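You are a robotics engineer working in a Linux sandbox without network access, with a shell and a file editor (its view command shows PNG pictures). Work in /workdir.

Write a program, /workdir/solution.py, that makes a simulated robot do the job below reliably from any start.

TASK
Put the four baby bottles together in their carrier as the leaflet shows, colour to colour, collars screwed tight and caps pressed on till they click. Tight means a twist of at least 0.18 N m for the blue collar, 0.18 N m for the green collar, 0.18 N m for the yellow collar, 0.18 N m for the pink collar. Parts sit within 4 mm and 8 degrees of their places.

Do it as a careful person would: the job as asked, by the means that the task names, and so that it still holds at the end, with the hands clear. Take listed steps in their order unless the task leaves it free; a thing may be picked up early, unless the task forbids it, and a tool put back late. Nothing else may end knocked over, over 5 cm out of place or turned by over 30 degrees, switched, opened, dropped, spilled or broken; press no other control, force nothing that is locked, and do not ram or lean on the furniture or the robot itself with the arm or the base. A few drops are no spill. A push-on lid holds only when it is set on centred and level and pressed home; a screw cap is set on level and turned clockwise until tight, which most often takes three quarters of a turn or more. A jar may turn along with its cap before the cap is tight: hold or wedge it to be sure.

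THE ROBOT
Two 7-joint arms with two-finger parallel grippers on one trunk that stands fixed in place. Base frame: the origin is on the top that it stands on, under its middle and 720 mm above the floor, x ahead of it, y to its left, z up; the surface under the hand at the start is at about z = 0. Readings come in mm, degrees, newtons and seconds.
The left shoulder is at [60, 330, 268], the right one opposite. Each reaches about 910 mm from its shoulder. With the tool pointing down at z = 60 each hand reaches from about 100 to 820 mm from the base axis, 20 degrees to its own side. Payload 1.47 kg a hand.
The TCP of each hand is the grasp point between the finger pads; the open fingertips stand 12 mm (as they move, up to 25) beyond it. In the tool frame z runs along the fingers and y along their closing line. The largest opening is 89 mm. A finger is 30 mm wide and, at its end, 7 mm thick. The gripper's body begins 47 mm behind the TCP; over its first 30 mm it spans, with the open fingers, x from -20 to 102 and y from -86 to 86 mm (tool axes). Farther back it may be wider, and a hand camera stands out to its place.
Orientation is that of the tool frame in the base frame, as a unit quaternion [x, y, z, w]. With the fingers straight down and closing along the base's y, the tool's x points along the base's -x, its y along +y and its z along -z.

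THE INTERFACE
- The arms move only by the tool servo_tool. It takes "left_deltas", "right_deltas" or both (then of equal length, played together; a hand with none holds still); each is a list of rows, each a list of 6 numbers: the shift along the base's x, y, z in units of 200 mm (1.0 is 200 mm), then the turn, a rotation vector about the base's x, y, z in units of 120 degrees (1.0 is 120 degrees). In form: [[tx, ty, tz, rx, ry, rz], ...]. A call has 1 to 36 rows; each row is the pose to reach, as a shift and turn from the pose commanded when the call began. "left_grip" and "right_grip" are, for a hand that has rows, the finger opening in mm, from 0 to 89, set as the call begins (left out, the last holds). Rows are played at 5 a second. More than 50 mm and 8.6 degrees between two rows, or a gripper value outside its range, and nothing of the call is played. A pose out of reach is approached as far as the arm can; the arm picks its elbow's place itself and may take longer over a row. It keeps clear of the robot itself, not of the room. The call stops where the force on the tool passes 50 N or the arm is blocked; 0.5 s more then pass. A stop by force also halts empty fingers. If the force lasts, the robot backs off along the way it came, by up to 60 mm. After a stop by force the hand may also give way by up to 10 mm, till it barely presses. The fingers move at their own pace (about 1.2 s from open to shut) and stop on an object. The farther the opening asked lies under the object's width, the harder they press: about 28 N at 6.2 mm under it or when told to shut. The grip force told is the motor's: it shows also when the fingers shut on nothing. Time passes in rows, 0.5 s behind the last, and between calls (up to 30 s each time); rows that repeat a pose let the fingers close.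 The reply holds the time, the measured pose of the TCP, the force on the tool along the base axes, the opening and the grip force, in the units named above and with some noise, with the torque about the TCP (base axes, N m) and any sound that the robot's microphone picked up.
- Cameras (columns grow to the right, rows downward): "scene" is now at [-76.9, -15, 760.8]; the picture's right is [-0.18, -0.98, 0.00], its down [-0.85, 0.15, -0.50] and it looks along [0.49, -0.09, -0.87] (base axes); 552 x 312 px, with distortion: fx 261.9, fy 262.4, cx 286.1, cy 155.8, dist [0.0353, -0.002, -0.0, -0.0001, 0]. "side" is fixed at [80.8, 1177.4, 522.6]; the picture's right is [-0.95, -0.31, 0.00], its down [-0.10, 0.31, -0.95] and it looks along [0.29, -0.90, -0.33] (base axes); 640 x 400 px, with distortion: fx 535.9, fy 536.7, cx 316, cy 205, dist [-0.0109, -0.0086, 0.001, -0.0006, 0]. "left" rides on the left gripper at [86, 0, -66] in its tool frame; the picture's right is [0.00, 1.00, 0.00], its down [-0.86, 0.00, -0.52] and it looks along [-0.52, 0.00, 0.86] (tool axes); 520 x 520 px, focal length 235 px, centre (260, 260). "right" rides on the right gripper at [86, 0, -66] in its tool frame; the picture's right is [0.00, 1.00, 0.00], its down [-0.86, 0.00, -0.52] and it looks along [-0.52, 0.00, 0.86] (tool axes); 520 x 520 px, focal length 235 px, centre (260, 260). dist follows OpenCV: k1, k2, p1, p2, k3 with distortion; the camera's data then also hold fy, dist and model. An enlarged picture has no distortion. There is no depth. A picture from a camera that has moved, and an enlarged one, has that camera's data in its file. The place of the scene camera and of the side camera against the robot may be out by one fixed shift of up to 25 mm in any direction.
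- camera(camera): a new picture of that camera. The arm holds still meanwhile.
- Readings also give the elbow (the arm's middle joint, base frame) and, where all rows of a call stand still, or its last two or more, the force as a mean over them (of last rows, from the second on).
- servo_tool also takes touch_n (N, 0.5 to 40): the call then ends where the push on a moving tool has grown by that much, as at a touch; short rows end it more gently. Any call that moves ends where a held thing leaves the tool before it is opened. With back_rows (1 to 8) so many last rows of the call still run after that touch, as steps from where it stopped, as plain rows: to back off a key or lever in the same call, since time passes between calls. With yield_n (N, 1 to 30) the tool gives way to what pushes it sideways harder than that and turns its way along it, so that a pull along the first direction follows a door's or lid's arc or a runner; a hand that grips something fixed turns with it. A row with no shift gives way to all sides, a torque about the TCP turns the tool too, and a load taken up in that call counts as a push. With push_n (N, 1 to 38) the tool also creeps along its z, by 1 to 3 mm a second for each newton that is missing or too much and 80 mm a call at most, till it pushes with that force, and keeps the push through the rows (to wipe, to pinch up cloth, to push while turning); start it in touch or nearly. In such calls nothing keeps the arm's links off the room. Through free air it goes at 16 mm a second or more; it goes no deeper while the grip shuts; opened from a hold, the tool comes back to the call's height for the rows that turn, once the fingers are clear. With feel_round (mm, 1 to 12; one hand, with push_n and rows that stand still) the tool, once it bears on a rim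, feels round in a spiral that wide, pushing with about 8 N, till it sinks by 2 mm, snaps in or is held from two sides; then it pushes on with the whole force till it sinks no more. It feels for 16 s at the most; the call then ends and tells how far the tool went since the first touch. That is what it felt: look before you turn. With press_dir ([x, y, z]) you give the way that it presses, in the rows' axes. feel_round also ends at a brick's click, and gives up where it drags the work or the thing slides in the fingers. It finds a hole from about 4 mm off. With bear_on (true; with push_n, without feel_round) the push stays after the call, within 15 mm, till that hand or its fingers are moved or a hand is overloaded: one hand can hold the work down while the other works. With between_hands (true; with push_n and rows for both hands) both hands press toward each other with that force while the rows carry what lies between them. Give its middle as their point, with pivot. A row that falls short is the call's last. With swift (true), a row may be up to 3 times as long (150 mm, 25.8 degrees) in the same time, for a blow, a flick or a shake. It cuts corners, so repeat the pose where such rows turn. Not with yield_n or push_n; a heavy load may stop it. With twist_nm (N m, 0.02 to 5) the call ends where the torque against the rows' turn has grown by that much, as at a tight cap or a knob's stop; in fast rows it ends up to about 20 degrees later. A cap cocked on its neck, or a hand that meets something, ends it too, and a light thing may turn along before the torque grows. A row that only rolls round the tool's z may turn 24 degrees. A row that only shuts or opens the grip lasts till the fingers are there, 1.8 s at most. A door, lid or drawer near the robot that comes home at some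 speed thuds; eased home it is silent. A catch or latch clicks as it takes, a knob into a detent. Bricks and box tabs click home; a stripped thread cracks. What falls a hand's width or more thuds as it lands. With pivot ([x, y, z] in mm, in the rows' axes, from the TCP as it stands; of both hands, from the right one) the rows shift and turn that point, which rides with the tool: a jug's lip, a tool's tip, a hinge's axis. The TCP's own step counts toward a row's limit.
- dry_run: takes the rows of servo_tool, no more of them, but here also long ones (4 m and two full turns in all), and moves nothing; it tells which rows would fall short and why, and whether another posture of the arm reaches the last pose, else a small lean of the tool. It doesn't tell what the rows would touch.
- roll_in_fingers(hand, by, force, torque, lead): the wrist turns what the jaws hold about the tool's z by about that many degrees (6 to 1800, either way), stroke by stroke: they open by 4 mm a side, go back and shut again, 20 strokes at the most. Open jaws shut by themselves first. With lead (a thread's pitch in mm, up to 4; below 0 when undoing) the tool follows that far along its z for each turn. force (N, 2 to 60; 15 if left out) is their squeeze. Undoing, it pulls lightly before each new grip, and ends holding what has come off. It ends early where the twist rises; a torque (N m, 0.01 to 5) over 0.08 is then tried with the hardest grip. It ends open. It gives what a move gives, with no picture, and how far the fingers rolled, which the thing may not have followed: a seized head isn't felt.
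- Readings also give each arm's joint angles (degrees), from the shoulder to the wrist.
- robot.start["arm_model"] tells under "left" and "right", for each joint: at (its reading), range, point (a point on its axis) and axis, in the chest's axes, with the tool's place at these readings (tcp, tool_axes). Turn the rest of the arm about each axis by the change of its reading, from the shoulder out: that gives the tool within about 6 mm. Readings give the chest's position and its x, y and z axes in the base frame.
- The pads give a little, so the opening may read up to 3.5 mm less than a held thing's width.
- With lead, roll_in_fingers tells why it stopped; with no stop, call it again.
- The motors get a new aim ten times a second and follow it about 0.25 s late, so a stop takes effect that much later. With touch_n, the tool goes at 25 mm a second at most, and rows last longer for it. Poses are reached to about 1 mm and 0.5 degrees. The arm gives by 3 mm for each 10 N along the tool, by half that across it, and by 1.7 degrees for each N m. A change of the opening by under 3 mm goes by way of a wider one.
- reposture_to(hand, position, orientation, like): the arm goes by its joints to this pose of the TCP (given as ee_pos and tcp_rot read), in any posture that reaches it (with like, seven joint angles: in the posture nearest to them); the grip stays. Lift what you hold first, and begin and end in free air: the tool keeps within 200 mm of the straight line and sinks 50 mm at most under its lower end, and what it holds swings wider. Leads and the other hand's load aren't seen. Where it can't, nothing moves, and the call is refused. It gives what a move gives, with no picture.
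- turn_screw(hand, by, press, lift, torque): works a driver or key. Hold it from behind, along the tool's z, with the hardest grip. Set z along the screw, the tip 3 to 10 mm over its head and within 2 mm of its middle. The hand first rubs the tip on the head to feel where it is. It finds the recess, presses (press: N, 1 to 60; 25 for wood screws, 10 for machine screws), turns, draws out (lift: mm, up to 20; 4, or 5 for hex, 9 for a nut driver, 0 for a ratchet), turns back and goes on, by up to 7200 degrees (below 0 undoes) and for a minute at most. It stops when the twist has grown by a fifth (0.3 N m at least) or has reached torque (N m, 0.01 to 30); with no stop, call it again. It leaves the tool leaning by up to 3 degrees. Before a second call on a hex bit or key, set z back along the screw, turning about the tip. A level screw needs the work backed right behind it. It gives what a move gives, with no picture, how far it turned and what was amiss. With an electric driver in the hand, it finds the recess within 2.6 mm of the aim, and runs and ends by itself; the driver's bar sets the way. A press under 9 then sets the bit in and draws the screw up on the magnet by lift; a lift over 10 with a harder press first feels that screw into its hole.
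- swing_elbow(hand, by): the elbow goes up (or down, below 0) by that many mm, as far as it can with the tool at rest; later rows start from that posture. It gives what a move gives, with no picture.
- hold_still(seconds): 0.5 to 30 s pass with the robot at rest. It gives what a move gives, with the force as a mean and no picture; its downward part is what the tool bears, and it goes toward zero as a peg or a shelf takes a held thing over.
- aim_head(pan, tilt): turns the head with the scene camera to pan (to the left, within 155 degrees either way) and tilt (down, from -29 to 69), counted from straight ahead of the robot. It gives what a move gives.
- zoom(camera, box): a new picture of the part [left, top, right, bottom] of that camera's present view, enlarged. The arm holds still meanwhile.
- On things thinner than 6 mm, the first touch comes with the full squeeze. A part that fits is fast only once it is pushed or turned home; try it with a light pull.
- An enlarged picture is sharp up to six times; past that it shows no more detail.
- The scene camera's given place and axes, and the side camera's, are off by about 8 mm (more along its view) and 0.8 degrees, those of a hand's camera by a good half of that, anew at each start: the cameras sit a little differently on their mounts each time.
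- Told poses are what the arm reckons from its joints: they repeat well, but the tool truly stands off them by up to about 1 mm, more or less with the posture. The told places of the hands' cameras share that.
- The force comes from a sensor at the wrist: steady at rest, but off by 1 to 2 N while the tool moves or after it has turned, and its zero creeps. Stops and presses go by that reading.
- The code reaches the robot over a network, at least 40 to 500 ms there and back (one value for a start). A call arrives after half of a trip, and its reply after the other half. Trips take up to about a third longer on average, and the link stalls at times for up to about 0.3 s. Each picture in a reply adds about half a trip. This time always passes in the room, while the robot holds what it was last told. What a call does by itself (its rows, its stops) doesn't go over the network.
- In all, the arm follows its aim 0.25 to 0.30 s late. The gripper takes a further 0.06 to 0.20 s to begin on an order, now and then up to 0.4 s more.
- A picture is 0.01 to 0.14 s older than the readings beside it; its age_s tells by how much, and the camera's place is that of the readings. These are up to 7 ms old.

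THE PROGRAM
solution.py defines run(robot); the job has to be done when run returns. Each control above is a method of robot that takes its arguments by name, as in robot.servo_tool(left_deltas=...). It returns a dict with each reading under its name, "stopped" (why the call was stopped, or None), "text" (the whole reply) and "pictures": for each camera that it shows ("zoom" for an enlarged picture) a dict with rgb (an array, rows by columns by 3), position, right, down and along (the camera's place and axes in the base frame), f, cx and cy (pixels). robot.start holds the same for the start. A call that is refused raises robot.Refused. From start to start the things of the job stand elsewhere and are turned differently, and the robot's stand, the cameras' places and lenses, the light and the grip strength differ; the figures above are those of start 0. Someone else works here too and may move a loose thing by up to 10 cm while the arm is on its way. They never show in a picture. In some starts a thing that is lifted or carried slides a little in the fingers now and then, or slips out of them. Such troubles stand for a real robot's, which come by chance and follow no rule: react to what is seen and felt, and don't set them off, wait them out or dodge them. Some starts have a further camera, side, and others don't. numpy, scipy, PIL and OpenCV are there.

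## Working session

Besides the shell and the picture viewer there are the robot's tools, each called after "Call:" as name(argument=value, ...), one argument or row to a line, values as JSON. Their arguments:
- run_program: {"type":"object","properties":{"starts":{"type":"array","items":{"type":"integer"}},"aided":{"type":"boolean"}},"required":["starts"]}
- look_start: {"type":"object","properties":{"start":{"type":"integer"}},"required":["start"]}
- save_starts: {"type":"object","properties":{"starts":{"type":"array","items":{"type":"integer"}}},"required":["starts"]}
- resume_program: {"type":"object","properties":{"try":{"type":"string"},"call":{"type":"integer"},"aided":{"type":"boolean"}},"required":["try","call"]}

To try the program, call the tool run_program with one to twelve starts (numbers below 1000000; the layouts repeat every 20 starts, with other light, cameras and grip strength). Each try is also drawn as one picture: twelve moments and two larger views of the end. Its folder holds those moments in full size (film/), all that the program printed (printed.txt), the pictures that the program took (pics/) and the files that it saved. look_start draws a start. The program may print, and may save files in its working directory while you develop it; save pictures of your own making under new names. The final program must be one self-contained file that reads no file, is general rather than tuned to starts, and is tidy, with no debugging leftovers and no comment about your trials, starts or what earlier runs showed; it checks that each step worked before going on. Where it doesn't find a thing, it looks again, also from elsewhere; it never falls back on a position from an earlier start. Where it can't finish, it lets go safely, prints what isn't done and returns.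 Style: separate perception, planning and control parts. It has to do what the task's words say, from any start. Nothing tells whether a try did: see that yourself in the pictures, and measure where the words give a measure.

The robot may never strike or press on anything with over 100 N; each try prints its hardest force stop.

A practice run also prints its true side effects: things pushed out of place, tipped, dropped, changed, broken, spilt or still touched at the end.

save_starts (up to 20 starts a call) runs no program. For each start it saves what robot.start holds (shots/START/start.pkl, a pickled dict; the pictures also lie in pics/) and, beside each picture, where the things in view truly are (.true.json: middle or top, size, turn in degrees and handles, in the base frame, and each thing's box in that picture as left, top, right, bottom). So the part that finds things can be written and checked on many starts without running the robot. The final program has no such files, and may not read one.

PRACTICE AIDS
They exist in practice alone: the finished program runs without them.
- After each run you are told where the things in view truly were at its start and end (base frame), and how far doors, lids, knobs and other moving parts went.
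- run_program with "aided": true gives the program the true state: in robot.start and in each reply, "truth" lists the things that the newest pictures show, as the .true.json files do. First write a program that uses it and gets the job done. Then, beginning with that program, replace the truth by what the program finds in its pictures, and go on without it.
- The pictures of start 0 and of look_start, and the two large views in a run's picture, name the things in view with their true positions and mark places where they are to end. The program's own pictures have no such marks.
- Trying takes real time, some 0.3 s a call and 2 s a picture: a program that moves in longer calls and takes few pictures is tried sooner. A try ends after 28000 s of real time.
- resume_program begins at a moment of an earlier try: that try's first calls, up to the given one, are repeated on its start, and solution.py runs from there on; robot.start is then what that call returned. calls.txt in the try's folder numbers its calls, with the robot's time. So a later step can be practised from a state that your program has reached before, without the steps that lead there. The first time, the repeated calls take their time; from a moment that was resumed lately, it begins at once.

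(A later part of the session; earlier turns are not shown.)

View /workdir/view/a.png

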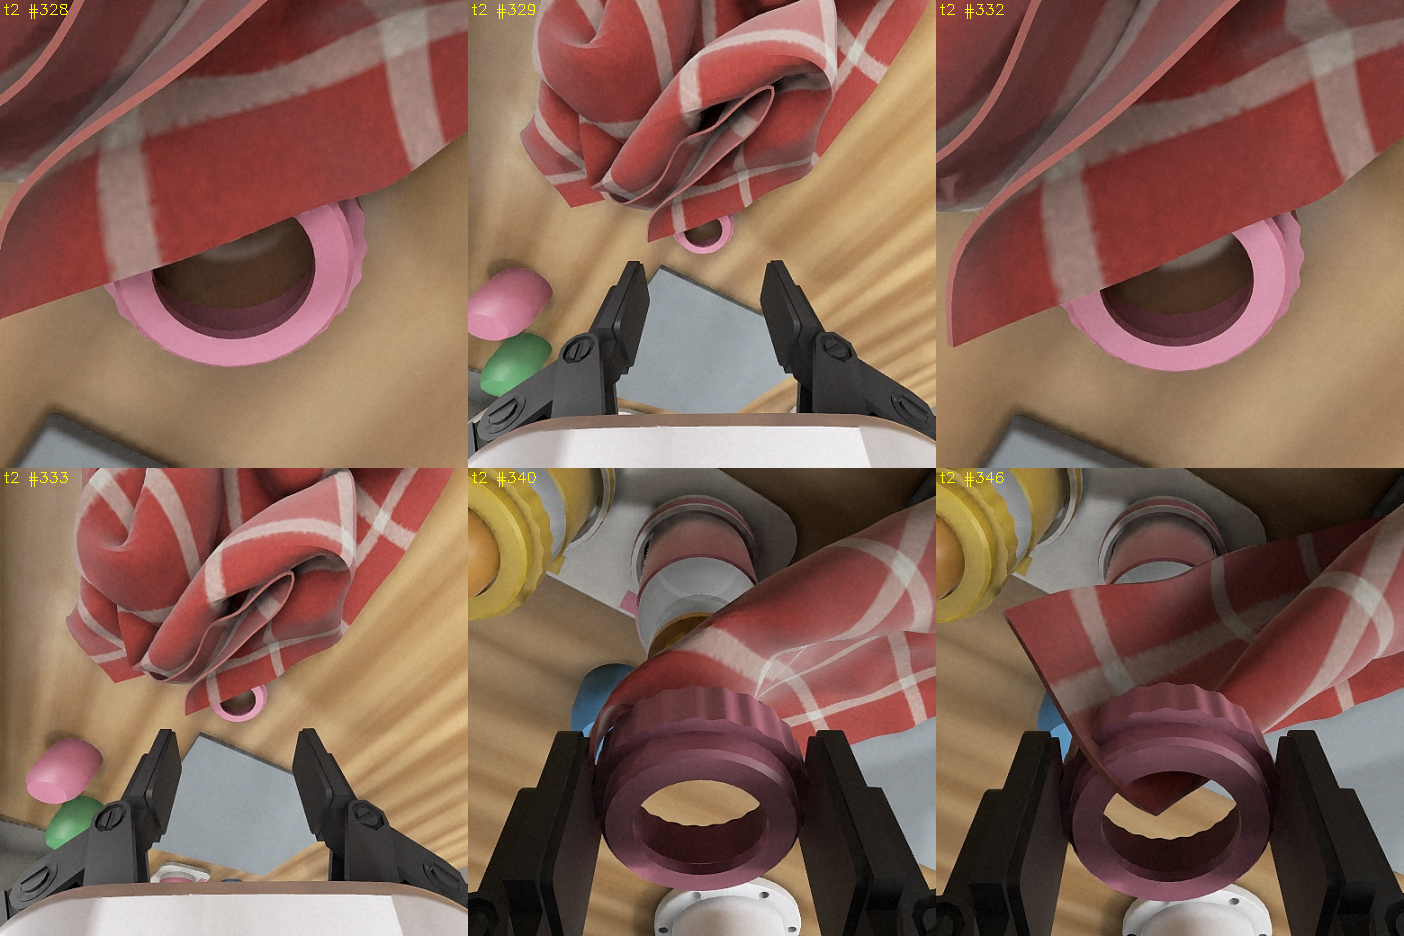

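```bash
cd /workdir; ./sm 016_start4 380; n=$(grep "MISHAP the yellow cap" runs/016_start4/log.txt | head -1 | sed 's/#\([0-9]*\).*/\1/'); ./lg 016_start4 $((n-10)) $((n+14)) 150 | grep -v "close snug 0.[0-3]"; ./pv 016_start4 $((n-4)) $((n-3)) $((n+2)) $((n+6)) $((n+10)) $((n+14))
```

```text
#403 [773] left blue cap [384.7 2.4 24.1] t2.6 ERR [-0.3 1.4 1.1] tilt 0 lean 0 cost 0.0 open 63 goal [264.6 161.3 142.5] t0
#430 [831] right green cap [ 254. -374. 30.] t1.6 ERR [-0. 0. -1.] tilt 0 lean -20 cost 0.2 open 63 goal [262. 80.4 142.5] t0
#447 [866] right yellow cap [ 440.3 -428. 24. ] t2.3 ERR [-0.7 1. 0. ] tilt 2 lean 0 cost 0.0 open 63 goal [258.5 -0.2 142.6] t0
#454 [883] MISHAP the yellow cap is not in the fingers, which stand at 60 mm
#459 [888] search -> [] yellow cap [ 449.7 -416.4 23.7] t1.6 ERR [-0.3 -0.4 -1.3] tilt 4
#459 [888] right yellow cap [ 449.7 -416.4 23.7] t1.6 ERR [-0.3 -0.4 -1.3] tilt 4 lean 0 cost 0.0 open 63 goal [258.5 -0.2 142.6] t0
#471 [909] _refind_carrier -> False [259.8 41. 0.1]
#474 [914] _refind_carrier -> False [259.8 41. 0.1]
#477 [918] _refind_carrier -> False [259.8 41. 0.1]
#480 [921] _refind_carrier -> False [259.8 41. 0.1]
#483 [925] _refind_carrier -> False [259.8 41. 0.1]
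#486 [929] _refind_carrier -> False [259.8 41. 0.1]
#489 [933] _refind_carrier -> False [259.8 41. 0.1]
#489 [933] MISHAP the carrier is nowhere to be seen
#498 [948] search -> [] yellow cap [ 456.1 -252.2 23. ] t0.1 ERR [ -0.9 0.8 -52. ] tilt 14
#498 [948] right pink cap [ 255.7 -224.8 29.7] t1.1 lean -10 cost 0.2 open 63 goal [256.2 -78.8 142.6] t0
#515 [976] right yellow cap [ 456.1 -252.2 23. ] t0.1 ERR [-3.9 0.8 -3. ] tilt 7 lean 0 cost 0.0 open 63 goal [258.6 -0.3 142.6] t0
#444 [864] r 6 {touch_n: 12} [263.7 83. 154.9] [-120. -0. -20.] F [-0.4, -0.5, 1.5] Mz 0.0 w 48.6 heard: snap | stopped in row 6: touch
#445 [865] r 1 {right_grip: 63.0} [263.7 83.1 154.8] [-120. -0. -20.] F [-0.3, 0.2, 0.1] Mz 0.03 w 63.3
#446 [866] r 3 {} [275.2 101.9 216. ] [-120. -0. -20.] F [0.1, 0.2, -0.2] Mz 0.0 w 63.3
#447 [866] close snug 0.43 score 0.78/93 green cap [262.2 81.2 140.5] t0.2 ERR [ 0.2 0.2 -0.5] tilt 0 moved [ 0. 0.4 -2.1]
#447 [866] fit (cap, yellow)
#447 [866] next_transfer -> right yellow cap [ 440.3 -428. 24. ] t2.3 ERR [-0.7 1. 0. ] tilt 2 lean 0 cost 0.0 open 63 goal [258.5 -0.2 142.6] t0
#449 [873] r 20 {right_grip: 63.0} [ 438.5 -425.6 98.9] [158. 1. 2.] F [-0.2, 0.2, -0.1] Mz 0.0 w 63.3
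#452 [878] r 2 {} [ 441.9 -429.3 89.5] [158. 0. 0.] F [0.1, 0.1, 0.0] Mz 0.01 w 63.3
#453 [881] r 8 {touch_n: 5} [ 440.8 -429. 34.9] [159. -0. 0.] F [-0.1, -0.3, 1.1] Mz 0.01 w 63.3
#454 [883] r 1 {right_grip: 0.0} [ 441. -428.8 34.5] [158. 0. -0.] F [-0.1, -2.3, -0.1] Mz -0.01 w 59.8
#454 [883] MISHAP the yellow cap is not in the fingers, which stand at 60 mm
#455 [885] r 1 {right_grip: 61.44} [ 440.8 -428. 34.1] [158. -0. -0.] F [-0.2, 0.0, -0.1] Mz 0.0 w 61.2
#456 [886] r 3 {} [ 440.8 -428.7 99.1] [158. 0. -0.] F [-0.2, 0.2, -0.1] Mz 0.01 w 61.2
#456 [886] search [(cap, yellow)] [ 441. -428.8 34.5]
#458 [888] r 6 {right_grip: 88.0} [ 479.8 -438.4 249.6] [166. -0. 0.] F [0.1, 0.0, 0.1] Mz 0.0 w 87.8
#459 [888] _find -> 1 views, gone [] 0.64 yellow cap [ 449.7 -416.4 23.7] t1.6 ERR [-0.3 -0.4 -1.3] tilt 4
#459 [888] search -> [] yellow cap [ 449.7 -416.4 23.7] t1.6 ERR [-0.3 -0.4 -1.3] tilt 4
#459 [888] fit (cap, yellow)
#459 [888] next_transfer -> right yellow cap [ 449.7 -416.4 23.7] t1.6 ERR [-0.3 -0.4 -1.3] tilt 4 lean 0 cost 0.0 open 63 goal [258.5 -0.2 142.6] t0
#461 [891] r 6 {right_grip: 63.0} [ 449.1 -418.5 99.4] [166. -1. 0.] F [0.1, 0.2, 0.1] Mz 0.01 w 63.3
#463 [891] close snug 0.41 score 0.76/95 yellow cap [ 450.3 -416.6 24.6] t4.0 ERR [ 0.3 -0.6 -0.4] tilt 4 moved [ 0.7 -0.2 0.9]
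#463 [891] close snug 0.41 score 0.76/95 yellow cap [ 450.3 -416.6 24.6] t4.0 ERR [ 0.3 -0.6 -0.4] tilt 4 moved [ 0. -0. 0.]
#463 [891] close snug 0.41 score 0.76/95 yellow cap [ 450.3 -416.6 24.6] t4.0 ERR [ 0.3 -0.6 -0.4] tilt 4 moved [ 0.8 -0.6 1.2]
#464 [897] r 2 {} [ 447.4 -420.1 90.7] [166. -4. 2.] F [0.2, 0.1, 0.0] Mz 0.0 w 63.3
#465 [900] r 8 {touch_n: 5} [ 449.3 -417.5 35.3] [166. -4. 2.] F [-0.1, 0.2, 0.7] Mz 0.0 w 63.3
#466 [902] r 1 {right_grip: 0.0} [ 449.9 -417.7 35.7] [166. -4. 2.] F [-0.4, -0.1, 1.1] Mz 0.0 w 50.4
#467 [903] r 3 {} [ 449.8 -418. 59.9] [166. -4. 2.] F [0.1, -0.1, -0.5] Mz 0.0 w 50.0
```

View /workdir/view/a.png

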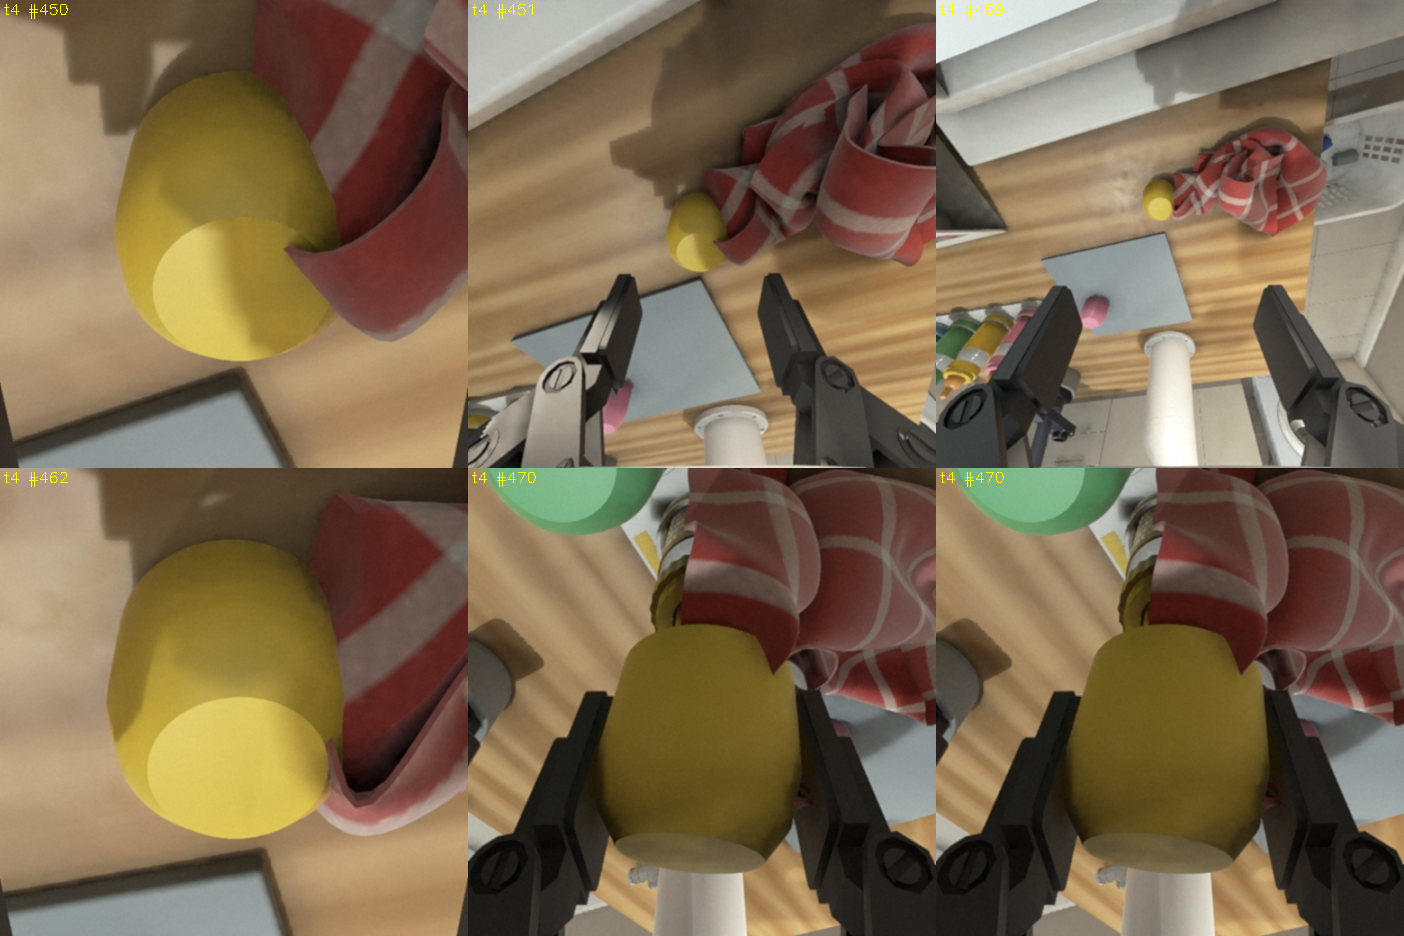

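```bash
cd /workdir && ls && wc -l src/* && cat mk.sh build.sh && cat dev.py && ls runs | tail -20
```

```text
build.sh
built.py
dev.py
exp
layouts.pkl
lg
mk.sh
pics
pv
runs
shots
sm
solution.py
src
start0
tools.py
view
   526 src/a_models.py
   281 src/b_fit.py
   130 src/c_find.py
   156 src/d_find.py
   350 src/e_plan.py
   155 src/f_control.py
   516 src/g_job.py
     9 src/shapes.txt
  2123 total
#!/bin/bash
# development build: program + logging wrapper; optional argument: a file of extra code
cd /workdir && ./build.sh && python - "$1" <<'PY'
import sys, ast
t=open('built.py').read()+open('dev.py').read().replace('#EXTRA\n',open(sys.argv[1]).read() if sys.argv[1] else '')
ast.parse(t); open('solution.py','w').write(t)
PY
wc -l built.py; python -m pyflakes built.py 2>/dev/null
#!/bin/bash
cd /workdir
python - <<'PY'
import glob
t=''.join(open(f).read() for f in sorted(glob.glob('src/[a-z]_*.py')))
t=t.replace('#SHAPES\n',open('src/shapes.txt').read())
open('built.py','w').write(t.rstrip()+'\n')
PY


# ---------------------------------------------------------------- development wrapper
import pickle as _pk, time as _tm, traceback as _tb, os as _os, resource as _rs
np.set_printoptions(precision=1, suppress=True, linewidth=220)
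_log = open("log.txt", "w", buffering=1)
_S = {"n": 0, "truth": [], "clock": 0.0, "rec": [], "pic": 0}
def _L(*a): print(f"#{_S['n']} [{_S['clock']:.0f}]", *a, file=_log)
class _Proxy:
    def __init__(s, r): s._r = r; s.start = r.start; s.Refused = r.Refused
    def __getattr__(s, name):
        f = getattr(s._r, name)
        def call(**kw):
            if _S["clock"] > _MAXCLOCK or _S.get("mishaps", 0) > _MAXMISHAPS: raise _Abort
            _S["n"] += 1
            try: r = f(**kw)
            except Exception as x: _L(name, "REFUSED", x); raise
            _S["clock"] = r.get("clock", _S["clock"])
            if r.get("truth") and name in ("camera", "zoom"): _S["truth"] = r["truth"]
            if name == "dry_run":
                if "fall short" in r["text"]: _L("  dry", r["text"][:300])
            elif name in ("camera", "zoom"): _S["pic"] += 1; _L("  " + name, _S["pic"])
            else:
                h = kw.get("hand") or ("left" if "left_deltas" in kw else "right")
                P = Pose(np.array(r[h + "_ee_pos"]), Rotation.from_quat(r[h + "_tcp_rot"]).as_matrix())
                extra = [l for l in r["text"].split("\n") if not l.startswith(("left_", "right_", "chest", "head", "clock", "left joints", "right joints", "truth"))]
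                _L("  ", h[0], len(kw.get(h + "_deltas", [])), {k: (round(v, 2) if isinstance(v, float) else v) for k, v in kw.items() if "deltas" not in k and k not in ("position", "orientation", "like", "hand")}, "" if name == "servo_tool" else name, P.position, P.attitude.round(0), "F", r[h + "_contact_force"], "Mz", r[h + "_moment"][2], "w", r[h + "_gripper_width"], "q", np.round(r[h + "_joint angles"]).astype(int), " | ".join(e.split(";")[0].replace("the force on the tool changed by as much as was asked", "touch").replace(f" ({h} hand)", "") for e in extra if not e.startswith("stops so far"))[:200])
            return r
        return call
def _true(part):
    key = {"bottle": part.colour + " baby", "teat": "teat", "collar": part.colour + " collar", "cap": part.colour + " bottle cap"}[part.kind]
    c = [t for t in _S["truth"] if key in t["name"]]
    if not c: return ""
    t = min(c, key=lambda t: np.linalg.norm(part.middle - t["centre"]))
    return f"ERR {part.middle - t['centre']} tilt {t['tilt']}"
def _P(p): return f"{p.name} {p.middle} t{p.tilt:.1f} {_true(p)}" if p else "None"
def _wrap(cls, name, before=None, after=None):
    f = getattr(cls, name)
    def g(*a, **k):
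        if before: _L(name, before(*a, **k))
        r = f(*a, **k)
        if after: _L(name, "->", after(r, *a, **k))
        return r
    setattr(cls, name, g)
_close = fit_closely
def fit_closely(v, guess, others, stiffness):
    r = _close(v, guess, others, stiffness)
    _S["rec"].append(dict(n=_S["n"], pic=_S["pic"], tcp=v.tool[0], opening=v.opening, lens=dict(vars(v.lens)), guess=guess, result=r, others=list(others), stiffness=stiffness, steps=(), truth=_S["truth"]))
    e = weigh([v], r, others, 1.0)
    _L("close", f"snug {snugness(v, r, others):.2f} score {e.score:.2f}/{e.points}", _P(r), "moved", r.middle - guess.middle)
    return r
def _lean(g): return np.degrees(np.arctan2(g.held.axis[0], -g.held.axis[2]))
_wrap(Scout, "survey", None, lambda r, s, st: f"carrier {s.table.carrier.origin} {bearing(s.table.carrier.frame[:,0]):.1f} leaflet {s.table.leaflet.origin} missing {s.table.missing()} " + str([(h, a.lens.error[:3], np.degrees(a.lens.error[3:])) for h, a in s.mover.arms.items()]) + "".join("\n      " + _P(p) for p in s.table.loose if p.tilt > 6))
_wrap(GripPlanner, "next_transfer", None, lambda r, *a: r and f"{r.hand} {_P(r.part)} lean {_lean(r.grip):.0f} cost {r.pick.cost:.1f} open {r.pick.opening} goal {r.goal.middle} t{r.goal.tilt:.0f}")
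_wrap(Scout, "examine_held", None, lambda r, s, arm, v: f"{r} origin {arm.grip.held.origin} lean {_lean(arm.grip):.1f} roll {np.degrees(arm.grip.held.axis[1]):.1f}")
_wrap(Mover, "straighten", lambda s, arm: f"{arm.hand} drift {s._drift(arm):.0f}", lambda r, *a: r)
_wrap(Scout, "examine_seat", None, lambda r, s, arm, v, c: f"{getattr(r,'score',r):.2f} carrier {s.table.carrier.origin} {bearing(s.table.carrier.frame[:,0]):.1f} " + (_P(s.table.stacks[c][0]) if s.table.stacks[c] else str(s.table.carrier.well(c))))
_wrap(Scout, "search", lambda s, near=None: f"{s.table.missing()} {near}", lambda r, s, near=None: f"{s.table.missing()} {_P(s.table.loose[-1]) if s.table.loose else ''}")
_wrap(Scout, "_find", None, lambda r, s, v, w, g, oc=True: f"{len(v)} views, gone {[p.name for p in g]} " + ("; ".join(f"{x.score:.2f} {_P(x.part)}" for x in r) if len(w) < 8 else str([round(x.score, 2) for x in r])))
_wrap(Scout, "_refind_carrier", None, lambda r, s, v: f"{r} {s.table.carrier.origin}")
class _Abort(Exception): pass
_mi = Mishap.__init__
def _minit(s, *a):
    _mi(s, *a); _L("MISHAP", *a); _S["mishaps"] = _S.get("mishaps", 0) + 1
Mishap.__init__ = _minit
class _Pickler(_pk.Pickler):
    def persistent_id(s, o):
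        if isinstance(o, type) and globals().get(o.__name__) is o and o.__module__ == Pose.__module__: return o.__name__
        if isinstance(o, _Proxy): return "robot"
def _save(fitter):
    with open(f"state_{_S['n']}.pkl", "wb") as f: _Pickler(f).dump(fitter)
def _load(path, robot):
    class U(_pk.Unpickler):
        def persistent_load(s, name): return robot if name == "robot" else globals()[name]
    return U(open(path, "rb")).load()
for _name in ("fit", "tighten", "press_cap"):
    _wrap(Fitter, _name, lambda s, *a: (_save(s), a)[1])
_RESUME = None; _MAXCLOCK = 1100; _MAXMISHAPS = 8
def _experiment(fitter): assemble(fitter.table, fitter)
#EXTRA
_run = run
def run(robot):
    t0 = _tm.time()
    try:
        if _RESUME:
            _S["n"] = int(_RESUME.split("_")[-1][:-4]); _S["clock"] = robot.start["clock"]
            _experiment(_load(_RESUME, _Proxy(robot)))
        else: _run(_Proxy(robot))
    except _Abort: print("ABORTED by the development limits")
    except Exception: _L(_tb.format_exc()); print(_tb.format_exc()[-600:])
    def plain(x):
        if isinstance(x, (Part, Carrier, Leaflet)): return (type(x).__name__, {k: v for k, v in vars(x).items() if not (k == "frame" and isinstance(x, Part))})
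        return [plain(y) for y in x] if isinstance(x, list) else x
    _pk.dump([{k: plain(v) for k, v in r.items()} for r in _S["rec"]], open("fits.pkl", "wb"))
    print(f"calls {_S['n']} pics {_S['pic']} clock {_S['clock']:.0f} real {_tm.time() - t0:.0f} cpu {_tm.process_time():.0f} MB {_rs.getrusage(0).ru_maxrss // 1024} cpus {_os.cpu_count()}")
012_start5
012_start7
013_start0
014_start0
014_start3
015_start0
015_start1
015_start10
015_start3
015_start5
015_start9
016_start10
016_start11
016_start14
016_start16
016_start17
016_start2
016_start4
016_start6
016_start8
```

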